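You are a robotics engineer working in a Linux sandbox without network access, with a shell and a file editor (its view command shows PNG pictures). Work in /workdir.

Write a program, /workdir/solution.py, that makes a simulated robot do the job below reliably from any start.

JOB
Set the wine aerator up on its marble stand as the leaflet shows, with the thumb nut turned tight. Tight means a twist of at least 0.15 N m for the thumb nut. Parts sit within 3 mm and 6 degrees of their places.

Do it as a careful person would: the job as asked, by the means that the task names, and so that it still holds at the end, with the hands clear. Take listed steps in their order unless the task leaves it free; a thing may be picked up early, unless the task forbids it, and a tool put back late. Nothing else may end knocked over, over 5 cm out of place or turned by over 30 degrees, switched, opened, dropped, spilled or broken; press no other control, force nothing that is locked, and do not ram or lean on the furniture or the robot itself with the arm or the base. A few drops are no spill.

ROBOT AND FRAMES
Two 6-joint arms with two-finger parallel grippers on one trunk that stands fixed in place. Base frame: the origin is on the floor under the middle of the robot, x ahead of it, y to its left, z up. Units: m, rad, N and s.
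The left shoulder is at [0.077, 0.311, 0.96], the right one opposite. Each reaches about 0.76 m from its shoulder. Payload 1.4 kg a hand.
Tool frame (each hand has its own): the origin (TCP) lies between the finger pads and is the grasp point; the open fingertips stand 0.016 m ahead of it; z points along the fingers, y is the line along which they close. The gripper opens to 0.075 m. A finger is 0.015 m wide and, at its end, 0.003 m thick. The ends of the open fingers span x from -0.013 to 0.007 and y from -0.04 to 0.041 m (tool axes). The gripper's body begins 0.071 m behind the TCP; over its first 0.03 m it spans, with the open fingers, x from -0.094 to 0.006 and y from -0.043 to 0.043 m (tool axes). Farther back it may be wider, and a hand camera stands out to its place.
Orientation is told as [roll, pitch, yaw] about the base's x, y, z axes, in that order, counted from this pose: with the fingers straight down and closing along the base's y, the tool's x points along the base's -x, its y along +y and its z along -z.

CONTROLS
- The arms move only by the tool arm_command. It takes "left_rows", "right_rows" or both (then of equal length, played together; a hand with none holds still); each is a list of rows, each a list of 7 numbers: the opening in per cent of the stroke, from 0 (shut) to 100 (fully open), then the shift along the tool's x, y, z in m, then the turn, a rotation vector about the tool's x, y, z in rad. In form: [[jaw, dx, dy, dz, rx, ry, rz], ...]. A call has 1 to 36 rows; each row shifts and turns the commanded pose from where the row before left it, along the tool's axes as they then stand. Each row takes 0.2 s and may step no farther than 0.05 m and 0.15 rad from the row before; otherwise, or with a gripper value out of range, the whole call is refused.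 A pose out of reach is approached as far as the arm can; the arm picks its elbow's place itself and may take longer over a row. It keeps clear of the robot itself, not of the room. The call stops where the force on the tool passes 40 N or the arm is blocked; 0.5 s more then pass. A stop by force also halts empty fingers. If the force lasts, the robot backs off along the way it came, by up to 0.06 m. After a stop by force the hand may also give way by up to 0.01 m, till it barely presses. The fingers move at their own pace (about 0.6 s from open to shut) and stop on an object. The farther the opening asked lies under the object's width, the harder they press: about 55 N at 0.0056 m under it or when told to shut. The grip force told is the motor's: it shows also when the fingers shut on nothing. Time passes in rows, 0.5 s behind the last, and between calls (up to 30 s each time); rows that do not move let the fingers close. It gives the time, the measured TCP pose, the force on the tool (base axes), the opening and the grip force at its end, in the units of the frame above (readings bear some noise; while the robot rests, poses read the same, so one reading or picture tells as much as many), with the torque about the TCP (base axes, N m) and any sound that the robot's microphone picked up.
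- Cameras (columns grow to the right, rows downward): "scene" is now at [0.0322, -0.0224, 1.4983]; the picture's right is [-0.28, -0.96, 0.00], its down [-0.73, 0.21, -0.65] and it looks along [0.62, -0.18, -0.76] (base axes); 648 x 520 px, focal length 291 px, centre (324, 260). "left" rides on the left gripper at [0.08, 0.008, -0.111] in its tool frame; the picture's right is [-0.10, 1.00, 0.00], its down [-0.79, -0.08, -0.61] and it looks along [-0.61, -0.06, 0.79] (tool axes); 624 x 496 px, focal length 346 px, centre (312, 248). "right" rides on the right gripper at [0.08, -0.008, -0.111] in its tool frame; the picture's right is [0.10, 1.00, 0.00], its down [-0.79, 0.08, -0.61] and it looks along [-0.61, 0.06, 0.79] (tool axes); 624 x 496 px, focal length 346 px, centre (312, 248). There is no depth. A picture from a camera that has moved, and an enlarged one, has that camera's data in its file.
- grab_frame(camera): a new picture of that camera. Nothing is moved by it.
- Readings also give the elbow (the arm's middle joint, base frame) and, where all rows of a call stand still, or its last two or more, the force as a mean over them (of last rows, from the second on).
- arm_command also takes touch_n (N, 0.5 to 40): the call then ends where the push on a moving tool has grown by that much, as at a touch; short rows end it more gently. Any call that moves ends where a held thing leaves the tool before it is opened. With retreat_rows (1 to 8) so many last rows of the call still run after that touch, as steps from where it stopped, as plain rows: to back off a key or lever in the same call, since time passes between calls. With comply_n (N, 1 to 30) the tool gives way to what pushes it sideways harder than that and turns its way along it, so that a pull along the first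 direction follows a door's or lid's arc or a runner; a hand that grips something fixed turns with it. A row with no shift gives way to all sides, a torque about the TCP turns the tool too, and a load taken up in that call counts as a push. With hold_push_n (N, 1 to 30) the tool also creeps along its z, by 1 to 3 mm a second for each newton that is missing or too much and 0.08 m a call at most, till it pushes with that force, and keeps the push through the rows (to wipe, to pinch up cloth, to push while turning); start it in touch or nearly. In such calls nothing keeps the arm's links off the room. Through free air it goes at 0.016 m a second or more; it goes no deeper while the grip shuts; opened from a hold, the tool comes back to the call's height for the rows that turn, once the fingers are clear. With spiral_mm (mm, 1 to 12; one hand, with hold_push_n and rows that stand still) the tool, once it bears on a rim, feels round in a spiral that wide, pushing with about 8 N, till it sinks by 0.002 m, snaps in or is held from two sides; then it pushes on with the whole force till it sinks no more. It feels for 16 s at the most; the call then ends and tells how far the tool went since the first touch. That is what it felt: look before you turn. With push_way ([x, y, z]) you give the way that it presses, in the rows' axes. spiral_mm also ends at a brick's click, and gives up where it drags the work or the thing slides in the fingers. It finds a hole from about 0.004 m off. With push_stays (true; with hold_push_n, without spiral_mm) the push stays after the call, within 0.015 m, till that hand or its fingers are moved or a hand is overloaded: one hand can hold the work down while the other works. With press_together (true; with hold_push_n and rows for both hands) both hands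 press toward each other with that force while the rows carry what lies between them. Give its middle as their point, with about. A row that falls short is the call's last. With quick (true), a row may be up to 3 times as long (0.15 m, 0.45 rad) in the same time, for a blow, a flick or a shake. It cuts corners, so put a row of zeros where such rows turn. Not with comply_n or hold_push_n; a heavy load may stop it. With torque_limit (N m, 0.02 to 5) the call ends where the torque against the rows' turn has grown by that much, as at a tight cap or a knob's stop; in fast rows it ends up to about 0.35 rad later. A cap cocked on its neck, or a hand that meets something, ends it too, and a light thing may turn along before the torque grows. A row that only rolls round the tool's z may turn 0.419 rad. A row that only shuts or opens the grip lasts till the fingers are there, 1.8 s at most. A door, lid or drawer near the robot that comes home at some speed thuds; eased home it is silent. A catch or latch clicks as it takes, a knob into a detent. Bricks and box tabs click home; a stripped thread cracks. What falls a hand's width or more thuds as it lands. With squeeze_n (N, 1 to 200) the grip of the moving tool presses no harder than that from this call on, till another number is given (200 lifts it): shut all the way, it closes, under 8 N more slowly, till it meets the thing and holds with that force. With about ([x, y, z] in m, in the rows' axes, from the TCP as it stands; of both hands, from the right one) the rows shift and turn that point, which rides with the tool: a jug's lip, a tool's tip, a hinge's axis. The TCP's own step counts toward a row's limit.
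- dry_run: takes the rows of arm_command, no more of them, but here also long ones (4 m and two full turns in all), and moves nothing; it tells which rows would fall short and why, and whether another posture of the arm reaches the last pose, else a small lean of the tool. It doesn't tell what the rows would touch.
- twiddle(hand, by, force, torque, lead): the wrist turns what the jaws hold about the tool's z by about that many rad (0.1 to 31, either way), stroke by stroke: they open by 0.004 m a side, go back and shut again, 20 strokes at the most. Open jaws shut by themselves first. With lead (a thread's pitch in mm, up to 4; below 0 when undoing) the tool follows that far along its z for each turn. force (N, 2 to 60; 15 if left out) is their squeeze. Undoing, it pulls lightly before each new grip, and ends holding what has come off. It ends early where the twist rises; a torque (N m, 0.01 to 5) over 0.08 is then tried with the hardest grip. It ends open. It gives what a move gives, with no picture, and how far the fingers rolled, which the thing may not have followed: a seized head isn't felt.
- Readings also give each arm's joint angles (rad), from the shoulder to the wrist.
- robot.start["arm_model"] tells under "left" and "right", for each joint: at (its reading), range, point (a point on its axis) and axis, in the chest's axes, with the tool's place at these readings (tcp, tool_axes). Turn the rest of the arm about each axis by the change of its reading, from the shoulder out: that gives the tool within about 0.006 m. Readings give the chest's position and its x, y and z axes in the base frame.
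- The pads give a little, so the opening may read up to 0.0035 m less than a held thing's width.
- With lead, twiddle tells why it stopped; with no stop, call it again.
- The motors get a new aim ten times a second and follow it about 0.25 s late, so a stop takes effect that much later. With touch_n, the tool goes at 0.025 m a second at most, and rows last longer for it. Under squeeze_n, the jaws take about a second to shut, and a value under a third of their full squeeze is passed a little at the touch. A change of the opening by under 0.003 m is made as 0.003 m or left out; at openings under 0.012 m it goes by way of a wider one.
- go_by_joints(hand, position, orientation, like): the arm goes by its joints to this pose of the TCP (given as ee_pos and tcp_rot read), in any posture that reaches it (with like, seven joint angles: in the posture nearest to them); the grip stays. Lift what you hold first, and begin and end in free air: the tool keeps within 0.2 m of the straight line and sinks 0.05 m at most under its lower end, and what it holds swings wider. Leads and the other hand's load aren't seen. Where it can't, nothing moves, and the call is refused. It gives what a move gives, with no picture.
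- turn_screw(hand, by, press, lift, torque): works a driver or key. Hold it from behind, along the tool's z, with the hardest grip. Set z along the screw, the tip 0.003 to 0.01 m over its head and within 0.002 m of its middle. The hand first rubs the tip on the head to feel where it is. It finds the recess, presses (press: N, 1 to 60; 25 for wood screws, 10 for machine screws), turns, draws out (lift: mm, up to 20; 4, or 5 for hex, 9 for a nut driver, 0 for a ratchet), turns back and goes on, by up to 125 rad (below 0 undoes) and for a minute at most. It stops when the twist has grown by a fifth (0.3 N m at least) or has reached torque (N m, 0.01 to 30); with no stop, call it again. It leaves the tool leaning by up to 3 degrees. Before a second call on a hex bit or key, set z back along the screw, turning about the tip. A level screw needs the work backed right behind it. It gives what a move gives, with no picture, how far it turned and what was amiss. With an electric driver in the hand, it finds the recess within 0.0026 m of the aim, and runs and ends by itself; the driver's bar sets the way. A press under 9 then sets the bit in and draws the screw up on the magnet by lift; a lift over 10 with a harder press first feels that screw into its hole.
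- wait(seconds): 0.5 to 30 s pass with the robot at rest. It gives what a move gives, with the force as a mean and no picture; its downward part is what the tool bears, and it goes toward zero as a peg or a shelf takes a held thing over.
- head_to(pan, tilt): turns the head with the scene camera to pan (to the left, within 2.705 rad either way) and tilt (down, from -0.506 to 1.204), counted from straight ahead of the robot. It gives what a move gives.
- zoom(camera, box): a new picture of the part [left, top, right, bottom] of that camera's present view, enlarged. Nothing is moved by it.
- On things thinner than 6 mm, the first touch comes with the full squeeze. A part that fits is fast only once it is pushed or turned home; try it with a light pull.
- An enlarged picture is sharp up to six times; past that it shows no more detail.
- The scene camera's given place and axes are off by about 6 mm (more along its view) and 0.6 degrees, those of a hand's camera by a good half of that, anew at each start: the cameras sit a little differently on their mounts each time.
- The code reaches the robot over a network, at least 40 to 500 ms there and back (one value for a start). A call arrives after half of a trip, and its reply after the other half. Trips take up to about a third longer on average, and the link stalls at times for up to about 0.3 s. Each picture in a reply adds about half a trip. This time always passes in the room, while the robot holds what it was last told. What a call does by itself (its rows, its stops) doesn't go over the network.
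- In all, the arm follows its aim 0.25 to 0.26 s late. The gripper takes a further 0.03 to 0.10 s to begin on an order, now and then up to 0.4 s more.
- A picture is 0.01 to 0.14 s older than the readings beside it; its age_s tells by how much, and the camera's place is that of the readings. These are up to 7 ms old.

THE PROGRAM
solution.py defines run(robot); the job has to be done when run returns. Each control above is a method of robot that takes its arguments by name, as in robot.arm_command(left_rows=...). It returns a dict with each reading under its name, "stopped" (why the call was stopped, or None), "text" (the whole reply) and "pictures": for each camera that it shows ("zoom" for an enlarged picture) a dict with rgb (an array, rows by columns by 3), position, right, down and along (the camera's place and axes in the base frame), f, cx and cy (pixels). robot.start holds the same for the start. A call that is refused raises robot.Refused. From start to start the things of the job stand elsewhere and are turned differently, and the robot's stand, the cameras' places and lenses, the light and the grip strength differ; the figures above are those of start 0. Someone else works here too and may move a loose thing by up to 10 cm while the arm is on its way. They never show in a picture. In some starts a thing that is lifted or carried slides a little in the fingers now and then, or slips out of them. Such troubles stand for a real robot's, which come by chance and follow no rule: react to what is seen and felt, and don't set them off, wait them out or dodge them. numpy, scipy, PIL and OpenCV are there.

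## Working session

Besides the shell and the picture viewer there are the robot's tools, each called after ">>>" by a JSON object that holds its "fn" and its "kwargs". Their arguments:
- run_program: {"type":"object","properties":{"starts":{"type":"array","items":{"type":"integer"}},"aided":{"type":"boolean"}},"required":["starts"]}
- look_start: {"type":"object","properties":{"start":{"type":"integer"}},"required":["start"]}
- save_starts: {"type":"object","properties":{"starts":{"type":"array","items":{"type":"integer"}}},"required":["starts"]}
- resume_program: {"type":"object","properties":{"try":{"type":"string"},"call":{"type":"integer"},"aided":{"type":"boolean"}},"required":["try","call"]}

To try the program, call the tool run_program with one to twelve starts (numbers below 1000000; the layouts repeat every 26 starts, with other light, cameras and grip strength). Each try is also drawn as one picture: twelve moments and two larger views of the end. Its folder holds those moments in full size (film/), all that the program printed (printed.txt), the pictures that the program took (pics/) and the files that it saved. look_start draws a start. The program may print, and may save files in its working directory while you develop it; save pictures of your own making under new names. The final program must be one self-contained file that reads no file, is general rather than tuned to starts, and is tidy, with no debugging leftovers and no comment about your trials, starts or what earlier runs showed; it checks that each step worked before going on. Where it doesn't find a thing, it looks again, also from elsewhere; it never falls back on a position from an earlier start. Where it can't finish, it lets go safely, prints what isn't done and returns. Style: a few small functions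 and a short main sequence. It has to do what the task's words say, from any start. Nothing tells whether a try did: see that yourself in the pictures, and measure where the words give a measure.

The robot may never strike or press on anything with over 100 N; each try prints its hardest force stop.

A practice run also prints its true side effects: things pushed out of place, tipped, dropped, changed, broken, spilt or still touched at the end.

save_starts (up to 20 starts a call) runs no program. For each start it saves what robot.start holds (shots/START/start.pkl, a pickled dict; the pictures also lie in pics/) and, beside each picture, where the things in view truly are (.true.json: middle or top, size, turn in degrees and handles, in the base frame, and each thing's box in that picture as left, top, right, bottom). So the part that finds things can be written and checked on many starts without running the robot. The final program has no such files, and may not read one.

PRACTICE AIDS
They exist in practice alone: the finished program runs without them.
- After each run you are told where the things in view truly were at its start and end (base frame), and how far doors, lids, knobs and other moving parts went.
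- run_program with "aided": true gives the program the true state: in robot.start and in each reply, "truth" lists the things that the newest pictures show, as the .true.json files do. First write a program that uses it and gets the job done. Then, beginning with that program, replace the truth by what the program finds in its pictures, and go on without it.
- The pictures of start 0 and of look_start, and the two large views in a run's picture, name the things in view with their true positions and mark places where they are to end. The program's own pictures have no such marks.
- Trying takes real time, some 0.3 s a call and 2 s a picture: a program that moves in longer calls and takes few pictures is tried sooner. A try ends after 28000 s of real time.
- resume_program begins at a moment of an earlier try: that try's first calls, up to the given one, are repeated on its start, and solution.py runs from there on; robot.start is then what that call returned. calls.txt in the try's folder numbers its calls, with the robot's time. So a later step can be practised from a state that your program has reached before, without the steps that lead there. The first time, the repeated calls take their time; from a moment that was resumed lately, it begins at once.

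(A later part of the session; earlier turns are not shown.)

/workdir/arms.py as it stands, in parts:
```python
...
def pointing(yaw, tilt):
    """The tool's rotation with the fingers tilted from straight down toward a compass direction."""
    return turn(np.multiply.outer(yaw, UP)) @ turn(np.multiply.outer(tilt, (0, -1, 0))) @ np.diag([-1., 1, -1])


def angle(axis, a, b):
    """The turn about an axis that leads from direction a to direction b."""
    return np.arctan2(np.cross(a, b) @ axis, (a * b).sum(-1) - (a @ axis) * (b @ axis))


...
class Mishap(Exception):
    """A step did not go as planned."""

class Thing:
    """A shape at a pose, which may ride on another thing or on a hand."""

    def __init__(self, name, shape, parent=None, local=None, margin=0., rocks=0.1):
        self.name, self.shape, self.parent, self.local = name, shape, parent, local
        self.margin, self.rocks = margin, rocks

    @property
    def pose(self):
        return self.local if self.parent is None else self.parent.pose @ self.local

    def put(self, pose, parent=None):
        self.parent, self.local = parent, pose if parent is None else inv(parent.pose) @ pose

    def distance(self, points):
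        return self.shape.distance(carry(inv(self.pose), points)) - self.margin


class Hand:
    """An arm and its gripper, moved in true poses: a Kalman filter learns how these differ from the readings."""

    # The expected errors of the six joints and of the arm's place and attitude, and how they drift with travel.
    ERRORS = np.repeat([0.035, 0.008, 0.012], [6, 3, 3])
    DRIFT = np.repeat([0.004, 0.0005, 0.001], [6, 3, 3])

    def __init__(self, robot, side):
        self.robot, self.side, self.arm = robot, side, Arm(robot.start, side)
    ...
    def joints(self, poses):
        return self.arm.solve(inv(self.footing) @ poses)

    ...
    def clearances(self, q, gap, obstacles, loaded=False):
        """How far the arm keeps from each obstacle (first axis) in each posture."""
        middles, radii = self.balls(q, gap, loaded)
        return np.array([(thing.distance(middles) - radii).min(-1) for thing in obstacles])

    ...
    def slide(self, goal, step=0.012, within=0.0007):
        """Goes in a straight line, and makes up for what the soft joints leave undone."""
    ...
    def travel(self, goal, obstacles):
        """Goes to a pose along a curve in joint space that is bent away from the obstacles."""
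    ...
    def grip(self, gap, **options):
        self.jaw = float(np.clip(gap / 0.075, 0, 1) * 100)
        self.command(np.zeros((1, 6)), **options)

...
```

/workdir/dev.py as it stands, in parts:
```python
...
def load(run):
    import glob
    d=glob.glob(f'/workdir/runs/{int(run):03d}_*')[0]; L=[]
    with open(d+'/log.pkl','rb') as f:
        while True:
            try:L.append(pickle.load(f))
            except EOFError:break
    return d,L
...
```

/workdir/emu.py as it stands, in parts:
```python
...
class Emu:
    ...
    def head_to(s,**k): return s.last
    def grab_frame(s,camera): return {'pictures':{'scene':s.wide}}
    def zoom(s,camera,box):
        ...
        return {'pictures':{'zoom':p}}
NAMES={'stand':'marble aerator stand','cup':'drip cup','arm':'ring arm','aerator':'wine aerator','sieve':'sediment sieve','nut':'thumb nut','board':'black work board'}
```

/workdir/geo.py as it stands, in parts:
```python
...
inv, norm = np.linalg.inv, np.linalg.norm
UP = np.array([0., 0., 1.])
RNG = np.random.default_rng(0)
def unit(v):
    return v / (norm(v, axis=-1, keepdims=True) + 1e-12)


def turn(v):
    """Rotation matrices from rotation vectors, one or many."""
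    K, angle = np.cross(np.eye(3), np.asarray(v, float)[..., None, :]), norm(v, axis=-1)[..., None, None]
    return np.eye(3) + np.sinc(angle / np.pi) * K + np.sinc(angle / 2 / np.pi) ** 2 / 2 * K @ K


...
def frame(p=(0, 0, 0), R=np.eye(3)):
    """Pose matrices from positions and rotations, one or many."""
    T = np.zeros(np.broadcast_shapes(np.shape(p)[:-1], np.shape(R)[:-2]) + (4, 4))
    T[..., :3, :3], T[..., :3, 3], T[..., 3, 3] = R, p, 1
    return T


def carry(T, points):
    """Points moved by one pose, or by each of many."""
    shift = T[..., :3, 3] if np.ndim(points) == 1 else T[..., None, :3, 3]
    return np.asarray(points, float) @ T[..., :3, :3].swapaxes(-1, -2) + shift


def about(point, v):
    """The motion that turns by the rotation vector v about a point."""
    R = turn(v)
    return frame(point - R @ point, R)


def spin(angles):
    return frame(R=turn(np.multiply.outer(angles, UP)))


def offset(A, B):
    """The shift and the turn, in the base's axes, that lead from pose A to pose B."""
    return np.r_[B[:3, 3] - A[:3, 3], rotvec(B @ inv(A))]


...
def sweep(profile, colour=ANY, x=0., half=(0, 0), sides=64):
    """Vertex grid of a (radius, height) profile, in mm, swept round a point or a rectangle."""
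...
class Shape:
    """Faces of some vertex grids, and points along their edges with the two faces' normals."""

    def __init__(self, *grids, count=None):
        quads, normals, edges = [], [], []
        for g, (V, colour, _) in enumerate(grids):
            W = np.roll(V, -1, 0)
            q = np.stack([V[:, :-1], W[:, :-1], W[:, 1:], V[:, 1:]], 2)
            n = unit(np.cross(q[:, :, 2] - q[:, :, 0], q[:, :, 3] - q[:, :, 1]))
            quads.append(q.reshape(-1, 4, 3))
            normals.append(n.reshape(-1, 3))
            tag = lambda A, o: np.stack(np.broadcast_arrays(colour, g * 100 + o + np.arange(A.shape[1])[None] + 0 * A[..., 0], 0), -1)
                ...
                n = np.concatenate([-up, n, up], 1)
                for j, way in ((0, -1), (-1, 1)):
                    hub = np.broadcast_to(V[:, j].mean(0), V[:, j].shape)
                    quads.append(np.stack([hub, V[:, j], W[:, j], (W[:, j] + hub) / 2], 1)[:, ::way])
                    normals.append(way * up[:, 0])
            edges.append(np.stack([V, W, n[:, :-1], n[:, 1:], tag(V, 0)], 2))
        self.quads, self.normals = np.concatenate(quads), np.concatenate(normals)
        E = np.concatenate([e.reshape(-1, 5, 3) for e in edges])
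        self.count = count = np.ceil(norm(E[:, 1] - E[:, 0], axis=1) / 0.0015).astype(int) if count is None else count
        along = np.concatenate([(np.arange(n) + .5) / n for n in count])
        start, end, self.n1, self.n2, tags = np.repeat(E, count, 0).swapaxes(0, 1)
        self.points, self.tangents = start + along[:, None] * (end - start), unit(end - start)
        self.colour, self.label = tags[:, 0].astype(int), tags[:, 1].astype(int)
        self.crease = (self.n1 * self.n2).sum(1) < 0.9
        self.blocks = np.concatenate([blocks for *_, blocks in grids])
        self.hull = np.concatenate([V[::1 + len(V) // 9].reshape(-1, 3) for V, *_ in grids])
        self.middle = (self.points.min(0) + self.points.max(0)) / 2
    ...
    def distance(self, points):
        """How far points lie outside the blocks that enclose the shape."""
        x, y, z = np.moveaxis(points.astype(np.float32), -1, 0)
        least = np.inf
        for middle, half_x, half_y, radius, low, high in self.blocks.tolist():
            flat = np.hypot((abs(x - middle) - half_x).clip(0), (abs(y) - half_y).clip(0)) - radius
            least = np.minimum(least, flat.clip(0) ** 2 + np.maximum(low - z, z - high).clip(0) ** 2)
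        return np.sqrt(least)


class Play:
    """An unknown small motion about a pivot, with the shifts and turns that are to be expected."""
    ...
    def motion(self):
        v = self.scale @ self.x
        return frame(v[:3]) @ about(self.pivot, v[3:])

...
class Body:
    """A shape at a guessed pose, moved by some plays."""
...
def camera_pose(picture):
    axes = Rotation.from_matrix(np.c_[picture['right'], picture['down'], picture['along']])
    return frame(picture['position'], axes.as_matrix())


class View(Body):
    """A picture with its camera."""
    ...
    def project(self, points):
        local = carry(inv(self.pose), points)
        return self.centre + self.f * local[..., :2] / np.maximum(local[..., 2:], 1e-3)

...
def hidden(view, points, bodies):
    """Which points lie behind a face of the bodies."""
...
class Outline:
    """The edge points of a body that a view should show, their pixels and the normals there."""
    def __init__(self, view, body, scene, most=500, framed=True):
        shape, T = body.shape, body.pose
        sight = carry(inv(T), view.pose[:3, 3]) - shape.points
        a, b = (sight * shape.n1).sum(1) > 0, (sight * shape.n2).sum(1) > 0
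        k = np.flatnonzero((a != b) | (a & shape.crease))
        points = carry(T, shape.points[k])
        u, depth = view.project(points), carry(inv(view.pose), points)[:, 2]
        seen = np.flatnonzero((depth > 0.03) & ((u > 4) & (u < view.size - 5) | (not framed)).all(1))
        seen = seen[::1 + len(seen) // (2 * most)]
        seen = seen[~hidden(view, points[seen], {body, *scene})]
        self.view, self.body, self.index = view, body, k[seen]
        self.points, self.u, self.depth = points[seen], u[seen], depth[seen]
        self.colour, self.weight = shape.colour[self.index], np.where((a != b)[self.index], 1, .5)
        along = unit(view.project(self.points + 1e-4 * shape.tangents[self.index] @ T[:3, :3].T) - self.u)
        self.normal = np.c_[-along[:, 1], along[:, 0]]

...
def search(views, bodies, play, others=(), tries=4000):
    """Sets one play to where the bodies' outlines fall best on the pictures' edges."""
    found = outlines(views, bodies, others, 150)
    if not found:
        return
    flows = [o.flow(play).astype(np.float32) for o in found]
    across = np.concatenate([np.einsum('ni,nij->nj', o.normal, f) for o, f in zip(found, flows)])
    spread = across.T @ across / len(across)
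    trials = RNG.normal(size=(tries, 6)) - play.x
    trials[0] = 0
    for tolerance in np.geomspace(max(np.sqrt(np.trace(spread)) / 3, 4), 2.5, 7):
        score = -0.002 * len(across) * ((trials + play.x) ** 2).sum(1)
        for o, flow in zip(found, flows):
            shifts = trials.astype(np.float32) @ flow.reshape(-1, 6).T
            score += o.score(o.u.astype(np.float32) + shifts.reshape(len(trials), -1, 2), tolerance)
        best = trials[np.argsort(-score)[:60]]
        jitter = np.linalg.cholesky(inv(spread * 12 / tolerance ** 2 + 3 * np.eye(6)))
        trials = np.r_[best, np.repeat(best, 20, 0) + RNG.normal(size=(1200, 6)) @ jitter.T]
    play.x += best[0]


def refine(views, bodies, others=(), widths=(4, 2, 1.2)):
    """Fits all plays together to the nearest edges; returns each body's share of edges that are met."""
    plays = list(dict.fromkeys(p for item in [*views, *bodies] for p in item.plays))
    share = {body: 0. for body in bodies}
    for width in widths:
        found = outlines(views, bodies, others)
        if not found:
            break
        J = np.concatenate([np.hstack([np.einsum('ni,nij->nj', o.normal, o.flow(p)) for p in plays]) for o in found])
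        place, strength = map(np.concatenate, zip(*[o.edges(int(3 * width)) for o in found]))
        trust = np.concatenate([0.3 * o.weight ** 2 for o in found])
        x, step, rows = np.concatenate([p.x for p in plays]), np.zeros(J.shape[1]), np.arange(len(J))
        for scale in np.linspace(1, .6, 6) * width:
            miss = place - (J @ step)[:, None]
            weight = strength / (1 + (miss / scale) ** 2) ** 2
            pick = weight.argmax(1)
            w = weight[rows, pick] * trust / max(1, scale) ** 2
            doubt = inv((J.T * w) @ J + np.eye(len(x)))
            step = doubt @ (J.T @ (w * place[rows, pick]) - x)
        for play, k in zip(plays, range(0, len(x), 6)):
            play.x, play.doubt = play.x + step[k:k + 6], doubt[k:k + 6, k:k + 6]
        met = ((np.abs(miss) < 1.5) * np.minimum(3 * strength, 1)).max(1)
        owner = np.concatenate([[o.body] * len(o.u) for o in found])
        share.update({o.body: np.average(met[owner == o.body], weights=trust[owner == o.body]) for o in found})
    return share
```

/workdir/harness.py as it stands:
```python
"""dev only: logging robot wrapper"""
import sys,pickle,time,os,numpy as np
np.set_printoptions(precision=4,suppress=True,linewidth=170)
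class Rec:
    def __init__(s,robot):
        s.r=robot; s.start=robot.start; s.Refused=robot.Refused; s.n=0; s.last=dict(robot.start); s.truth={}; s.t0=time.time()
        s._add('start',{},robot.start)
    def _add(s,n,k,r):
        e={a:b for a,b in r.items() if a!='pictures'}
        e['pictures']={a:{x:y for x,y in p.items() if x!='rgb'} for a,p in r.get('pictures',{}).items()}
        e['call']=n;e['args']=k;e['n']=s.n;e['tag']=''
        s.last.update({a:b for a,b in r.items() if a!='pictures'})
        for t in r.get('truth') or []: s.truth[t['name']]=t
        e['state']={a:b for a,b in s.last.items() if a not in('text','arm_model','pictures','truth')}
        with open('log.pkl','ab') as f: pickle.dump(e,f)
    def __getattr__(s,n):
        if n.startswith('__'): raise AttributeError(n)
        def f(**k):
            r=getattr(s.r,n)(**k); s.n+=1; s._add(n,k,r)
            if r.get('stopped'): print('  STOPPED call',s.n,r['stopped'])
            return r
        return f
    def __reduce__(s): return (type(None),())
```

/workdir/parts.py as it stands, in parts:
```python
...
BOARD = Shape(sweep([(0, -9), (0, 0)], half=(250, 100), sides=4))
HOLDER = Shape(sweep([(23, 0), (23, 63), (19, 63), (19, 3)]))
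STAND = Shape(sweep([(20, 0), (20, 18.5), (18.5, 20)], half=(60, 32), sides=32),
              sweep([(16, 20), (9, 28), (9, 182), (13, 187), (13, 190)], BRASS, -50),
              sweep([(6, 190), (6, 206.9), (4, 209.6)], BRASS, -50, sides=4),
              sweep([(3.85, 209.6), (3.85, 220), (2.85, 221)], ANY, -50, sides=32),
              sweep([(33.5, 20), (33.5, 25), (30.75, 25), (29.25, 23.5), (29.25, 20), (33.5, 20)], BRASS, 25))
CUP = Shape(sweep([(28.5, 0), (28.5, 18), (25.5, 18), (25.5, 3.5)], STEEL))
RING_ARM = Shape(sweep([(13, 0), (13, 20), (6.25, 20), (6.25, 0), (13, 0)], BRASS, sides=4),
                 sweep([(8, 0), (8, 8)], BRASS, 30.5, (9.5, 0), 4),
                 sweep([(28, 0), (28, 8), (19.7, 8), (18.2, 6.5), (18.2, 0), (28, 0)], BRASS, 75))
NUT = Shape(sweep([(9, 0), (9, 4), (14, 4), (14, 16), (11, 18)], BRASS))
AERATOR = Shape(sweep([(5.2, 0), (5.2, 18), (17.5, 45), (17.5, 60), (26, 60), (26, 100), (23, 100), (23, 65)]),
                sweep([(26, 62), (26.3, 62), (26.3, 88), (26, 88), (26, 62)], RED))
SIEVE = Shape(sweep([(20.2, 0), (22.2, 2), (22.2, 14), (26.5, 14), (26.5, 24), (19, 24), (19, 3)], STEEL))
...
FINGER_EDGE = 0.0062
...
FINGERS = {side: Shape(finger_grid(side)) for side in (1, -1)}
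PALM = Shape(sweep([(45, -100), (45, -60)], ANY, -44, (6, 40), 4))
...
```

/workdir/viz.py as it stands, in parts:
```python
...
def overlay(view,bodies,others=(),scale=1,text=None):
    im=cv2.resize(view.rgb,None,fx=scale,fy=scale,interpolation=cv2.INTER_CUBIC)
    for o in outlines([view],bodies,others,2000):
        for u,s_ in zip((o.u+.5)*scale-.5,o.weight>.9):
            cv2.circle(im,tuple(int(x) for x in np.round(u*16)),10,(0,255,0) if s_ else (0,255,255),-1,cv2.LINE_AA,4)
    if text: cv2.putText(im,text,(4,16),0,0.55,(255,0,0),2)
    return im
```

```bash
cd /workdir; python3 - <<'E'
s=open('geo.py').read()
s=s.replace('''        seen = seen[~hidden(view, points[seen], {body, *scene})]
''','''        covered = hidden(view, points[seen], {body, *scene})
        seen, self.bare = seen[~covered], 1 - covered.sum() / (len(covered) + 1)
''')
s=s.replace('''        owner = np.concatenate([[o.body] * len(o.u) for o in found])
        share.update({o.body: np.average(met[owner == o.body], weights=trust[owner == o.body]) for o in found})
''','''        for o, hits in zip(found, np.split(met, np.cumsum([len(o.u) for o in found]))):
            share[o.body] = np.average(hits, weights=o.weight ** 2) * min(1, o.bare / 0.35)
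''')
s=s.replace('''returns each body's share of edges that are met."""''','''gives each body's share of edges that its last view shows."""''')
s=s.replace("    def __init__(self, *grids, count=None):","    def __init__(self, *grids):")
s=s.replace("self.count = count = np.ceil(norm(E[:, 1] - E[:, 0], axis=1) / 0.0015).astype(int) if count is None else count","count = np.ceil(norm(E[:, 1] - E[:, 0], axis=1) / 0.0015).astype(int)")
open('geo.py','w').write(s)
E
cp geo.py tmp/geo_v2.py
cat > seeing.py <<'E'
from arms import *


class Head:
    """The scene camera; the first fit settles how it sits on its mount."""

    side = 'scene'

    def __init__(self, robot):
        self.robot, self.mount, self.unsure = robot, np.eye(4), 1

    def aim(self, pan, tilt):
        self.robot.head_to(pan=pan, tilt=tilt)
        self.lens = self.robot.grab_frame(camera='scene')['pictures']['scene']
        self.pose = camera_pose(self.lens)

    def sway(self):
        return Play(self.pose[:3, 3], 0.006 * self.unsure, 0.01 * self.unsure)

    def learn(self, play):
        self.mount, self.unsure = inv(self.pose) @ play.motion() @ self.pose @ self.mount, 0


def shoot(eye, points=None):
    """A view from a camera, enlarged round the points if there are any."""
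    if points is None:
        picture = eye.robot.grab_frame(camera=eye.side)['pictures'][eye.side]
    else:
        lens = View(eye.lens, eye.pose @ eye.mount)
        u = lens.project(points)
        half = lens.size / 2 * np.clip((np.ptp(u, axis=0) / lens.size).max(), 1 / 6, 1)
        middle = np.clip((u.min(0) + u.max(0)) / 2, half, lens.size - half)
        picture = eye.robot.zoom(camera=eye.side, box=np.r_[middle - half, middle + half].tolist())['pictures']['zoom']
    if isinstance(eye, Hand):
        eye.reading = camera_pose(picture) @ inv(eye.told_mount)
    return View(picture, eye.pose @ eye.mount)


def surround(points, margin):
    return (np.reshape(points, (-1, 1, 3)) + margin * np.r_[np.eye(3), -np.eye(3)]).reshape(-1, 3)


class Look:
    """Pictures that one camera takes from one place, and the poses of the things that fit them best."""

    def __init__(self, cell, eye):
        self.eye, self.sway, self.views, self.bodies = eye, eye.sway(), [], {}
        self.plays = {eye: [self.sway]}
        for thing in cell.seen:
            self.loosen(thing, *thing.unrest)
        self.blinds = [Body(shape, hand.pose @ frame((0, side * hand.gap / 2, 0)), *self.plays.get(hand, []))
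                       for hand in cell.hands for side, shape in (*FINGERS.items(), (0, PALM))]

    def loosen(self, thing, shift, twist):
        """Lets a thing shift and turn by about so much, as far as what it rests on or is held by allows."""
        if isinstance(thing.parent, Hand):
            tool = thing.parent.pose
            play = Play(tool[:3, 3], shift * np.array([1, .5, 1]), twist * np.array([.3, 1, .3]), tool[:3, :3])
        else:
            free = thing.rocks
            play = Play(thing.middle, shift * np.array([1, 1, free]), twist * np.array([free, free, 1]))
        self.plays[thing] = [*self.plays.get(thing.parent, []), play]
        self.bodies[thing] = Body(thing.shape, thing.pose, *self.plays[thing])
        for rider, body in self.bodies.items():
            if rider.parent is thing:
                body.plays[:-1] = self.plays[thing]
        return play

    def shoot(self, points=None):
        self.views.append(shoot(self.eye, points))
        self.views[-1].plays = [self.sway]

    def hull(self, thing):
        """Where a thing now seems to be, for a camera that is taken at its word."""
        return carry(inv(self.sway.motion()) @ self.bodies[thing].pose, thing.shape.hull)

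    def orient(self):
        """Searches for the camera's own pose, by all that it sees."""
        search(self.views, list(self.bodies.values()), self.sway, self.blinds, 2000)

    def seek(self, thing, shift, twist):
        """Searches for a thing near its expected pose."""
        play = self.loosen(thing, shift, twist)
        search(self.views[-1:], [self.bodies[thing]], play, [*self.bodies.values(), *self.blinds], 2000)

    def fit(self):
        share = refine(self.views, list(self.bodies.values()), self.blinds)
        return {thing: share[body] for thing, body in self.bodies.items()}

    def accept(self, *things):
        self.eye.learn(self.sway)
        for thing in things:
            thing.put(self.bodies[thing].pose, thing.parent)


def sightings(view, shape, attitudes, spot, half):
    """Scores and poses at which a shape, slid about a spot in each attitude, fits the picture best."""
    step = np.clip(shape.span * 0.03, 0.002, 0.006)
    slides = np.mgrid[-half[0]:half[0]:step, -half[1]:half[1]:step, :1].reshape(3, -1).T @ spot[:3, :3].T
    shifts = (slides @ view.pose[:3, :3]).astype(np.float32)
    tolerance, found = 1.2 * step * view.f / norm((inv(view.pose) @ spot)[:3, 3]), []
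    for attitude in attitudes:
        o = Outline(view, Body(shape, spot @ attitude), (), 50, False)
        points = carry(inv(view.pose), o.points).astype(np.float32) + shifts[:, None]
        score = o.score(view.centre.astype(np.float32) + view.f * points[..., :2] / points[..., 2:], tolerance)
        for _ in range(3):
            k = score.argmax()
            found.append((score[k] / o.weight.sum(), view, frame(slides[k]) @ spot @ attitude))
            score[norm(slides - slides[k], axis=1) < 0.025] = 0
    return found


def best_fit(thing, found, others):
    """Fits the most promising sightings that are not other things; gives the best share of edges and its pose."""
    tried, best = [], (0, None)
    for _, view, pose in sorted(found, key=lambda item: -item[0]):
        middle = carry(pose, thing.shape.middle)
        taken = thing.rocks and any(o.distance(middle) < 0.002 for o in others if o.shape is not BOARD)
        if taken or any(norm(offset(pose, old) * np.repeat([100, 2], 3)) < 1 for old in tried):
            continue
        tried.append(pose)
        play = Play(middle, (.003, .003, 0), (.2 * thing.rocks, .2 * thing.rocks, .06))
        body = Body(thing.shape, pose, play)
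        search([view], [body], play, others, 1000)
        best = max(best, (refine([view], [body], others)[body], body.pose), key=lambda item: item[0])
        if len(tried) == 5 or best[0] > 0.85:
            break
    return best
E
python3 - <<'E'
s=open('/workdir/arms.py').read()
a=s.index('class Thing:');b=s.index('class Hand:')
s=s[:a]+'''class Thing:
    """A shape at a pose, which may ride on another thing or on a hand."""

    def __init__(self, name, shape, parent=None, local=None, unrest=(0, 0)):
        self.name, self.shape, self.parent, self.local = name, shape, parent, local
        self.unrest, self.rocks = unrest, 0

    @property
    def pose(self):
        return self.local if self.parent is None else self.parent.pose @ self.local

    @property
    def middle(self):
        return carry(self.pose, self.shape.middle)

    def put(self, pose, parent=None):
        self.parent, self.local = parent, pose if parent is None else inv(parent.pose) @ pose

    def distance(self, points):
        return self.shape.distance(carry(inv(self.pose), points))


'''+s[b:]
s=s.replace('''        x, y, z = np.moveaxis(points''','XX')
open('/workdir/arms.py','w').write(s)
s=open('/workdir/geo.py').read()
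s=s.replace("x, y, z = np.moveaxis(points.astype(np.float32), -1, 0)","x, y, z = np.moveaxis(points, -1, 0).astype(np.float32, order='C')")
s=s.replace('''            flat = np.hypot((abs(x - middle) - half_x).clip(0), (abs(y) - half_y).clip(0)) - radius
''','''            flat = np.sqrt((abs(x - middle) - half_x).clip(0) ** 2 + (abs(y) - half_y).clip(0) ** 2) - radius
''')
open('/workdir/geo.py','w').write(s)
E
cat > job.py <<'E'
from seeing import *

TABLE_HEIGHT = 0.77
PAD, FINGERTIP = np.array([-0.002, 0, 0.006]), np.array([FINGER_EDGE, 0, 0.016])
YAWS, TILTS = np.radians(np.arange(0, 360, 15)), np.radians([15, 25, 33, 40, 47])
BACK_OFF = 0.055


def lifted(pose, height):
    return frame(np.multiply.outer(height, UP)) @ pose


def backed(pose, length=BACK_OFF):
    return pose @ frame(np.multiply.outer(-length, UP))


def grasps(yaws, tilts, lows):
    """Tool poses with the pads on the z axis and the fingertips at low heights, by yaw and by kind."""
    yaw, tilt, low = (grid.reshape(len(yaws), -1) for grid in np.meshgrid(yaws, tilts, lows, indexing='ij'))
    R = pointing(yaw, tilt)
    return frame(np.dstack([-(R @ PAD)[..., :2], low - (R @ FINGERTIP)[..., 2]]), R)


class Part(Thing):
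    """A part with its place on the stand, the depth of that seat, and how it is gripped (mm and N)."""

    def __init__(self, name, shape, place, depth, width, lows, squeeze):
        super().__init__(name, shape, unrest=(0.0007, 0.01))
        self.place, self.depth, self.width = frame(np.divide(place, 1000)), depth / 1000, width / 1000
        self.squeeze, self.round, self.rocks = squeeze, shape is not RING_ARM, 1
        self.grasps = grasps(YAWS if self.round else YAWS[::6], TILTS, np.divide(lows, 1000))
        self.opening = min(self.width + 0.022, 0.075)

    def attitudes(self):
        """The ways in which it may rest: upright, or leaning on an edge."""
        middle = self.shape.middle
        if not self.round:
            return spin(np.radians(np.arange(0, 360, 8))) @ frame(middle * [-1, -1, 0])
        return [np.eye(4), *about(middle, 0.45 * spin(YAWS[::4])[:, :3, 0])]


def block(name, x, y, z, parent=None, turned=np.eye(4)):
    """A box to keep out of, by its bounds in mm."""
    shape = Shape(sweep([(0, 0), (0, 1)], half=(1, 1), sides=4))
    shape.blocks = np.array([[0, np.ptp(x) / 2, np.ptp(y) / 2, 0, *z]]) / 1000
    return Thing(name, shape, parent, turned @ frame((np.mean(x) / 1000, np.mean(y) / 1000, 0)))


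class Cell:
    """The robot's head and hands, and all that is known of the things on the table."""

    def __init__(self, robot):
        self.head, self.hands = Head(robot), [Hand(robot, side) for side in ('left', 'right')]
        self.board = Thing('board', BOARD)
        self.holder = Thing('holder', HOLDER, self.board, frame((0.131, -0.045, 0)), (0.001, 0))
        self.stand = Thing('stand', STAND, unrest=(0.0005, 0.004))
        self.cup = Part('drip cup', CUP, (25, 0, 20), 5, 57, [7.5], 25)
        self.ring_arm = Part('ring arm', RING_ARM, (-50, 0, 190), 31, 26, [3.5, 10.5], 50)
        self.nut = Part('thumb nut', NUT, (-50, 0, 210), 11, 28, [4, 7], 30)
        self.aerator = Part('aerator', AERATOR, (25, 0, 138), 60, 52.6, [66], 25)
        self.sieve = Part('sieve', SIEVE, (25, 0, 224), 14, 53, [15.5], 25)
        self.parts = [self.cup, self.ring_arm, self.nut, self.aerator, self.sieve]
        self.room = [block('table', (-900, 900), (-900, 900), (-500, -9), self.board),
                     block('leaflet', (-900, 900), (0, 900), (-100, 600), self.board,
                           frame((0, 0.105, -0.009), turn((-0.62, 0, 0)))),
                     block('trunk', (-300, 160), (-220, 220), (0, 900))]

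    @property
    def seen(self):
        return [thing for thing in (self.board, self.holder, self.stand, *self.parts)
                if thing.local is not None and (thing is not self.holder or self.board.local is not None)]

    def other(self, hand):
        return self.hands[hand is self.hands[0]]

    def obstacles(self, hand, *but):
        return [thing for thing in (*self.seen, *self.room, self.other(hand))
                if thing is not hand.load and thing not in but]


# ---------------------------------------------------------------- finding things

def park(cell, *hands):
    for hand in hands:
        if norm(offset(hand.pose, hand.rest)) > 0.15:
            unknown = [block('work', (380, 900), (-900, 900), (0, 1050)), cell.other(hand)]
            hand.travel(hand.rest, unknown if cell.board.local is None else cell.obstacles(hand))


def region(spot, half, height):
    return carry(spot, [(x * half[0], y * half[1], z) for x in (-1, 1) for y in (-1, 1) for z in (0, height)])


def find_stand(cell, view, spot):
    share, pose = best_fit(cell.stand, sightings(view, STAND, spin(np.radians(np.arange(0, 360, 8))), spot, (.22, .3)), [])
    if share < 0.65:
        raise Mishap('the stand is not to be seen')
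    cell.stand.put(pose)


def survey(cell):
    """Finds the stand and the board under it, and sets the head's camera by them."""
    park(cell, *cell.hands)
    cell.head.aim(0., 0.95)
    spot = frame((0.47, 0, TABLE_HEIGHT))
    view = shoot(cell.head, region(spot, (.25, .35), .03))
    find_stand(cell, view, spot)
    yaws = spin(np.radians(np.arange(-180, 0, 2)))
    share, pose = best_fit(cell.board, sightings(view, BOARD, yaws, frame(cell.stand.pose[:3, 3]), (.15, .15)), [cell.stand])
    if share < 0.6:
        raise Mishap('the board is not to be seen')
    cell.board.put(pose)
    look = Look(cell, cell.head)
    look.loosen(cell.board, 0.01, 0.02)
    look.loosen(cell.stand, 0.01, 0.02)
    look.shoot(surround(look.hull(cell.board), 0.03))
    look.shoot(surround(look.hull(cell.stand), 0.01))
    look.fit()
    look.accept(cell.board, cell.stand)


def find_parts(cell, parts):
    """Searches the board and the table round it for parts, in four enlarged pictures."""
    park(cell, *cell.hands)
    spots = [cell.board.pose @ frame((x, -0.03, 0)) for x in (-.285, -.095, .095, .285)]
    views = [shoot(cell.head, region(spot, (.135, .16), .04)) for spot in spots]
    for part in parts:
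        part.local = None
    for part in sorted(parts, key=lambda part: -part.shape.span):
        found = [f for view, spot in zip(views, spots) for f in sightings(view, part.shape, part.attitudes(), spot, (.1, .15))]
        share, pose = best_fit(part, found, cell.seen)
        note('found', part.name, share, pose)  # dev
        if share > 0.62:
            part.put(pose)


def calibrate(cell, hand):
    """Shows the stand to a hand's camera, to learn how the arm and the camera differ from what they tell."""
    poses = frame(cell.stand.pose[:3, 3] + 0.19 * UP, pointing(YAWS, np.radians(30)))
    poses[:, :2, 3] -= 0.17 * unit(poses[:, :2, 2])
    q = hand.joints(poses)
    room = hand.clearances(q, hand.gap, cell.obstacles(hand)).min(0).clip(None, 0.05)
    for k in np.argsort(-room * 20 - hand.arm.slack(q).clip(None, 0.2) * 5 + abs(q[:, 4] - np.pi / 2))[:3]:
        hand.travel(poses[k], cell.obstacles(hand))
        look = Look(cell, hand)
        look.shoot()
        look.orient()
        look.fit()
        view = look.views[0]
        mount = Play(view.guess[:3, 3], (.0015, .0015, .004), .004, view.guess[:3, :3])
        view.plays.append(mount)
        search(look.views, look.blinds[3 * cell.hands.index(hand):][:2], mount, look.blinds)
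        look.bodies.update(enumerate(look.blinds[3 * cell.hands.index(hand):][:2]))
        if look.fit()[cell.stand] > 0.5:
            hand.mount, hand.calibrated = inv(hand.pose) @ mount.motion() @ view.guess, True
            return look.accept()
    raise Mishap('the hand camera does not see the stand')


def examine(cell, hand, doubts, wide=True, points=None):
    """Measures things with a hand's camera, each with its expected shift and turn; gives those that it misses."""
    look = Look(cell, hand)
    if wide:
        look.shoot()
        look.orient()
        for thing, doubt in doubts.items():
            look.seek(thing, *doubt)
        look.fit()
    parts = [look.hull(thing) for thing in doubts if thing is not cell.stand]
    look.shoot(surround(np.concatenate(parts + ([] if points is None else [points])), 0.008))
    for thing, doubt in doubts.items():
        if not wide:
            look.seek(thing, *doubt)
    share = look.fit()
    missed = [thing for thing in doubts if share[thing] < 0.5]
    if not missed:
        look.accept(*doubts)
    return missed


# ---------------------------------------------------------------- choosing grasps

def rate(cell, hand, part, poses, rise):
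    """The cost of gripping or releasing at tool poses, with a way straight up and a way back along the fingers."""
    ways = np.array([poses, backed(poses, .02), backed(poses), lifted(poses, rise / 2), lifted(poses, rise)])
    q = hand.joints(ways)
    slack, cost = hand.arm.slack(q).min(0), np.full(poses.shape[:-2], np.inf)
    near = slack > 0.04
    gaps = hand.clearances(q[:, near], part.opening, cell.obstacles(hand, part, cell.other(hand)))
    cost[near] = np.where(gaps.min((0, 1)) > 0.0005, np.exp(-gaps / 0.007).max(1).sum(0), np.inf)
    return cost + np.exp(-slack / 0.15) + 0.1 * abs(q[0, ..., 4] - np.pi / 2) + 0.1 * abs(q[0, ..., 5])


def rate_grasps(cell, hand, part, pose, rise=0.04, spun=False):
    """The cost of each of a part's grasps when it is at a pose; if spun, at its best turn about its axis."""
    cost = rate(cell, hand, part, pose @ part.grasps, rise)
    return cost.min(0) + 0 * part.grasps[..., 0, 0] if spun and part.round else cost


def place_of(cell, part):
    return cell.stand.pose @ part.place


def free_spots(cell, part, count=25):
    """Poses in which a part could be set down on the board, clear of the other things."""
    spots = RNG.uniform([-.22, -.07, 0], [.22, .06, 0], (1500, 3))
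    spots = frame(spots) @ spin(RNG.uniform(0, 2 * np.pi, len(spots))) @ frame(part.shape.middle * [-1, -1, 0])
    aboard = (abs(carry(spots, part.shape.hull)[..., :2]) < [.247, .097]).all((1, 2))
    spots = cell.board.pose @ spots[aboard]
    room = [thing.distance(carry(spots, part.shape.hull)).min(1) for thing in cell.seen if thing not in (part, cell.board)]
    return spots[np.min(room, 0) > 0.02][:count]


def plan(cell, part):
    """The best hand and grasp for taking a part to its place, and the spot for a new grasp on the way if it needs one."""
    takes = {hand: rate_grasps(cell, hand, part, part.pose) for hand in cell.hands}
    gives = {hand: rate_grasps(cell, hand, part, place_of(cell, part), part.depth + 0.015, True) for hand in cell.hands}
    options = [(takes[hand] + gives[hand], hand, None) for hand in cell.hands]
    if min(cost.min() for cost, *_ in options) > 5:
        for spot in free_spots(cell, part):
            there = {hand: rate_grasps(cell, hand, part, spot) for hand in cell.hands}
            onward = min((there[hand] + gives[hand]).min() for hand in cell.hands)
            options += [(takes[hand] + (there[hand].min(0) if part.round else there[hand]) + onward, hand, spot)
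                        for hand in cell.hands]
    cost, hand, spot = min(options, key=lambda option: option[0].min())
    if not np.isfinite(cost.min()):
        raise Mishap(f'the {part.name} cannot be gripped where it lies')
    note('plan', part.name, hand.side, cost.min(), np.unravel_index(cost.argmin(), cost.shape), spot is not None)  # dev
    return hand, part.grasps.reshape(-1, 4, 4)[cost.argmin()], spot


# ---------------------------------------------------------------- handling

def spun_like(part, pose, like):
    """A round part's pose, turned about its own axis to come nearest to another."""
    return pose @ spin(angle(UP, np.eye(3)[0], (inv(pose) @ like)[:3, 0])) if part.round else pose


def pick(cell, part):
    """Takes a part up; gives the hand, and the spot for a new grasp if it needs one."""
    doubt = (0.007, 0.15)
    for attempt in range(4):
        hand, grasp, spot = plan(cell, part)
        if attempt and hand is last and norm(offset(hand.pose, backed(part.pose @ grasp)) * np.repeat([30, 3], 3)) < 1:
            break
        park(cell, cell.other(hand))
        if not hand.calibrated:
            calibrate(cell, hand)
        hand.jaw, last = part.opening / 0.075 * 100, hand
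        hand.travel(backed(part.pose @ grasp), cell.obstacles(hand))
        before = part.pose
        if examine(cell, hand, {part: doubt}):
            raise Mishap(f'the {part.name} is not where it was')
        part.put(spun_like(part, part.pose, before))
    hand.slide(backed(part.pose @ grasp, 0.04), within=0.002)
    hand.slide(backed(part.pose @ grasp, 0.012), within=0.002)
    before = part.pose
    if examine(cell, hand, {part: (0.002, 0.03)}, False):
        hand.slide(backed(hand.pose), within=0.003)
        raise Mishap(f'the {part.name} is not where it was')
    hand.slide(spun_like(part, part.pose, before) @ grasp, 0.006)
    hand.grip(0, squeeze_n=part.squeeze)
    note('gripped', hand.gap)  # dev
    if abs(hand.gap - part.width) > 0.005:
        hand.grip(part.opening)
        hand.slide(backed(hand.pose), within=0.003)
        raise Mishap(f'the fingers missed the {part.name}')
    part.put(part.pose, hand)
    hand.load = part
    hand.slide(lifted(hand.pose, 0.04), within=0.003)
    if examine(cell, hand, {part: (0.002, 0.05)}, False):
        raise Mishap(f'the {part.name} is not seen in the hand')
    return hand, spot


def best_spin(cell, hand, part, target, rise):
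    """The turn about its axis at which a held part is best set down at a target."""
    turns = spin(YAWS if part.round else YAWS[:1])
    cost = rate(cell, hand, part, target @ turns @ inv(part.local), rise)
    if not np.isfinite(cost.min()):
        raise Mishap(f'the {part.name} does not lie well in the hand')
    return turns[cost.argmin()]


def align(cell, hand, part, height, doubt, wide=False):
    """Measures the held part against the stand; gives the tool pose that has it at a height over its place."""
    seat = carry(place_of(cell, part), part.shape.hull)
    if missed := examine(cell, hand, {part: (0.001, 0.03), cell.stand: doubt}, wide, seat[seat[:, 2] > seat[:, 2].max() - 0.04]):
        raise Mishap(f'the {missed[0].name} is not where it was')
    return lifted(spun_like(part, place_of(cell, part), part.pose), height) @ inv(part.local)


def bring(cell, hand, part):
    """Brings a held part to just over the mouth of its seat."""
    over = part.depth + 0.015
    turned = best_spin(cell, hand, part, place_of(cell, part), over)
    hand.travel(lifted(place_of(cell, part) @ turned, over + 0.01) @ inv(part.local), cell.obstacles(hand))
    hand.slide(align(cell, hand, part, part.depth + 0.004, (0.003, 0.02), True))
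    for _ in range(4):
        goal = align(cell, hand, part, part.depth + 0.004, (0.0007, 0.005))
        note('  left', offset(part.pose, goal @ part.local))  # dev
        if norm(offset(part.pose, goal @ part.local) * [1, 1, .3, .04, .04, .04]) < 0.0007:
            break
        hand.slide(goal, 0.005, 0.0003)


def lower(cell, hand, part):
    """Lowers a part into its seat, step by step."""
    for height in (*np.arange(part.depth - 0.006, 0.003, -0.012), 0):
        hand.slide(align(cell, hand, part, height, (0.0005, 0.004)), 0.004, 0.001)
    goal = align(cell, hand, part, 0, (0.0005, 0.004))
    note('  seated', offset(part.pose, goal @ part.local))  # dev


def release(cell, hand, part, parent=None):
    part.put(part.pose, parent)
    hand.load = None
    hand.grip(part.opening)
    hand.slide(backed(hand.pose), within=0.003)


def set_down(cell, hand, part, spot):
    target = spot @ best_spin(cell, hand, part, spot, 0.04)
    hand.travel(lifted(target, 0.03) @ inv(part.local), cell.obstacles(hand))
    examine(cell, hand, {part: (0.001, 0.03)})
    hand.slide(spun_like(part, target, part.pose) @ inv(part.local), 0.005, 0.001)
    release(cell, hand, part)


def mount(cell, part):
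    hand, spot = pick(cell, part)
    if spot is not None:
        set_down(cell, hand, part, spot)
        hand, spot = pick(cell, part)
    bring(cell, hand, part)
    lower(cell, hand, part)
    release(cell, hand, part, cell.stand)
    examine(cell, hand, {part: (0.002, 0.03), cell.stand: (0.001, 0.005)}, False)
    note('  placed', offset(spun_like(part, place_of(cell, part), part.pose), part.pose))  # dev


def note(*a): pass  # dev
E
cat >> harness.py <<'E'

import cv2, traceback
LOG=[None]; ROBOT=[None]
def fmt(a):
    if isinstance(a,np.ndarray):
        if a.shape==(4,4): return f"p{(a[:3,3]*1000).round(1)} yaw{np.degrees(np.arctan2(a[1,0],a[0,0])):.1f} tilt{np.degrees(np.arccos(np.clip(a[2,2],-1,1))):.1f}"
        if a.shape==(6,): return f"{(a[:3]*1000).round(1)}mm {np.degrees(a[3:]).round(1)}deg"
    if isinstance(a,(float,np.floating)): return f"{a:.4g}"
    if isinstance(a,tuple): return '('+','.join(fmt(x) for x in a)+')'
    return str(a)
def note(*a):
    r=ROBOT[0]
    with open('trace.txt','a') as f: f.write((f"[{r.n} {r.last.get('time_s',0):.0f}s] " if isinstance(r,Rec) else '')+' '.join(fmt(x) for x in a)+'\n')
def install(job,robot,overlays=True):
    """patch logging into the program's modules"""
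    import seeing,viz,arms
    ROBOT[0]=robot; job.note=note; os.makedirs('ov',exist_ok=True)
    if hasattr(seeing.Look,'_fit'): return
    seeing.Look._fit=seeing.Look.fit
    def fit(s):
        r=s._fit(); n=getattr(ROBOT[0],'n',0)
        txt=' '.join(f"{getattr(t,'name',str(t)).split()[-1]}{v:.2f}" for t,v in r.items() if v>0)
        note('    fit',s.eye.side,len(s.views),txt,'sway',s.sway.scale@s.sway.x)
        if overlays:
            cv2.imwrite(f'ov/{n:04d}.jpg',viz.overlay(s.views[-1],list(s.bodies.values()),s.blinds,text=f'{n} '+txt)[:,:,::-1])
        return r
    seeing.Look.fit=fit
    arms.Hand._command=arms.Hand.command
    def command(s,moves,**k):
        why=s._command(moves,**k); L=ROBOT[0].last
        note('      move',s.side,len(moves),'d',np.sum(moves,0),'F',np.array(L[s.side+'_force']),'T',np.array(L[s.side+'_torque']),'gap',s.gap,why or '')
        return why
    arms.Hand.command=command
class P(pickle.Pickler):
    def persistent_id(s,o):
        import parts
        if isinstance(o,Rec): return 'robot'
        if isinstance(o,parts.Shape):
            for k,v in vars(parts).items():
                if v is o: return k
class U(pickle.Unpickler):
    def persistent_load(s,k):
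        import parts
        return ROBOT[0] if k=='robot' else getattr(parts,k)
def save(name,*state):
    with open(f'ck_{name}.pkl','wb') as f: P(f).dump((ROBOT[0].n,state))
    note('CHECKPOINT',name,'call',ROBOT[0].n)
def restore(path):
    n,state=U(open(path,'rb')).load(); ROBOT[0].n=n
    return state
def truth_error(cell):
    import json
    N={'stand':'marble aerator stand','sieve':'sediment sieve','aerator':'wine aerator'}
    T=ROBOT[0].truth; out=[]
    if N['stand'] not in T: return
    d0=cell.stand.middle-T[N['stand']]['centre']
    for p in cell.parts:
        t=T.get(N.get(p.name,p.name))
        if t and p.local is not None: out.append(f"{p.name.split()[-1]}{((p.middle-t['centre']-d0)*1000).round().astype(int)}")
    note('vs truth: stand',(d0*1000).round(),*out)
E
sed -i 's/^import sys,pickle,time,os,numpy as np/import sys,pickle,time,os,numpy as np\ntry:\n    import threadpoolctl; threadpoolctl.threadpool_limits(1)\nexcept Exception: pass/' harness.py
python3 -c "import threadpoolctl" ; cat > t3.py <<'E'
import job,harness,sys,time,os
from job import *
from emu import Emu
import arms
os.chdir('tmp')
def note(*a): print('   ',' '.join(harness.fmt(x) for x in a))
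job.note=note
def fake(s,moves,**k):
    for m in moves: s.reading=s.reading@frame(m[:3],turn(m[3:]))
    print('     rows',len(moves),end='')
arms.Hand.command=fake
for n in map(int,sys.argv[1:]):
    print('start',n);rb=Emu(n);cell=Cell(rb);t=time.time()
    survey(cell);find_parts(cell,cell.parts);print(' t',time.time()-t)
    for p in cell.parts:
        t=time.time()
        try: plan(cell,p)
        except Mishap as e: print(e)
        p.put(place_of(cell,p),cell.stand)
    print(' t',time.time()-t)
E
export OPENBLAS_NUM_THREADS=1; python3 t3.py 0 3
```

```text
start 0
     rows 4     rows 4    found ring arm 0.9194 p[513.  216.1 770.1] yaw-90.2 tilt0.5
    found aerator 0.9032 p[ 411.9 -201.5  770. ] yaw-89.8 tilt0.2
    found drip cup 0.9219 p[407.9 126.2 770. ] yaw-89.9 tilt0.1
    found sieve 0.851 p[ 513.6 -186.3  770. ] yaw-90.2 tilt0.2
    found thumb nut 0.8361 p[366.6  -4.3 770. ] yaw-90.1 tilt2.4
 t 10.168364524841309
    plan drip cup right 1.077 (9,4) False
    plan ring arm left 0.5035 (1,9) False
    plan thumb nut left 0.6762 (3,7) False
    plan aerator right 0.3974 (9,4) False
    plan sieve right 0.461 (6,3) False
 t 0.027985572814941406
start 3
     rows 11     rows 13    found ring arm 0.8998 p[495.2  71.1 769.9] yaw96.3 tilt0.7
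    found aerator 0.8282 p[ 497.9 -220.6  770. ] yaw-90.7 tilt0.3
    found drip cup 0.9169 p[407.9  22.2 770. ] yaw-90.2 tilt0.2
    found sieve 0.9113 p[ 385.6 -101.9  770. ] yaw-90.2 tilt0.2
    found thumb nut 0.7568 p[413.5 143.6 770. ] yaw-90.5 tilt3.3
 t 10.74702787399292
    plan drip cup right 1.199 (7,3) False
    plan ring arm left 1.52 (2,5) True
    plan thumb nut left 0.7834 (4,9) False
    plan aerator right 0.2891 (7,4) False
    plan sieve right 0.4728 (8,3) False
 t 0.03506660461425781Traceback (most recent call last):
  File "<string>", line 1, in <module>
    import threadpoolctl
ModuleNotFoundError: No module named 'threadpoolctl'
```

```bash
cd /workdir
cat > solution.py <<'E'
import sys; sys.path.insert(0,'/workdir')
import job, harness, traceback
from job import *
from harness import Rec, install, save, restore, truth_error, note
def run(robot):
    robot=Rec(robot); install(job,robot)
    try:
        cell=Cell(robot)
        survey(cell); find_parts(cell,cell.parts); truth_error(cell); save('survey',cell)
        for part in cell.parts[:2]:
            mount(cell,part); truth_error(cell); save(part.name.split()[-1],cell)
        hand,spot=pick(cell,cell.nut); bring(cell,hand,cell.nut); save('nutover',cell,hand)
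    except Exception: note(traceback.format_exc()); print(traceback.format_exc()[-300:])
E
```

```text
(no output)
```

>>> {"fn": "run_program", "kwargs": {"starts": [0], "aided": true}}

```text
start 0: the program ran to its end; ended at 172 s after 118 calls; force stops 0; side effects: arm nut is still touched; picture: runs/009_start0/film.png
truly, at the start (base frame, m): marble aerator stand middle [0.508, -0.005, 0.88], turned -90.0 degrees; drip cup middle [0.413, 0.125, 0.778], turned -90.0 degrees; ring arm middle [0.518, 0.17, 0.779], turned -90.0 degrees; wine aerator middle [0.417, -0.202, 0.819], turned 158.0 degrees; sediment sieve middle [0.519, -0.187, 0.781], turned 6.0 degrees; thumb nut middle [0.372, -0.006, 0.778], turned 147.0 degrees
truly, at the end (base frame, m): marble aerator stand middle [0.508, -0.005, 0.88], turned -90.0 degrees; drip cup middle [0.507, -0.03, 0.798], turned -120.0 degrees; ring arm middle [0.508, 0.0, 0.968], turned -90.0 degrees; wine aerator middle [0.417, -0.202, 0.819], turned 158.0 degrees; sediment sieve middle [0.519, -0.187, 0.781], turned 6.0 degrees; thumb nut middle [0.507, 0.045, 1.002], turned 177.0 degrees; aerator leaflet middle [0.678, -0.01, 0.893], turned -90.0 degrees; black work board middle [0.468, 0.0, 0.796], turned -90.0 degrees; screw cap middle [0.812, -0.027, 0.975], turned 90.0 degrees; screw cap middle [0.803, -0.027, 1.127], turned 90.0 degrees; foil capsule middle [0.834, -0.103, 1.051], turned 90.0 degrees; middle table drawer middle [0.563, 0.0, 0.639], slid to 0.0 (shut 0.0, open 0.33); foil capsule middle [0.819, -0.18, 0.978], turned 90.0 degrees; screw cap middle [0.812, -0.18, 1.126], turned 90.0 degrees; record brush middle [0.69, 0.3, 0.771], turned -98.0 degrees; bottle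 stopper middle [0.885, 0.265, 1.009], turned -102.0 degrees
truly, parts that move: middle table drawer slides from 0 (shut) to 330 (open) mm: 0 at the start, 0 to 0 on the way, 0 at the end; left table drawer slides from 0 (shut) to 330 (open) mm: 0 at the start, 0 to 0 on the way, 0 at the end
```

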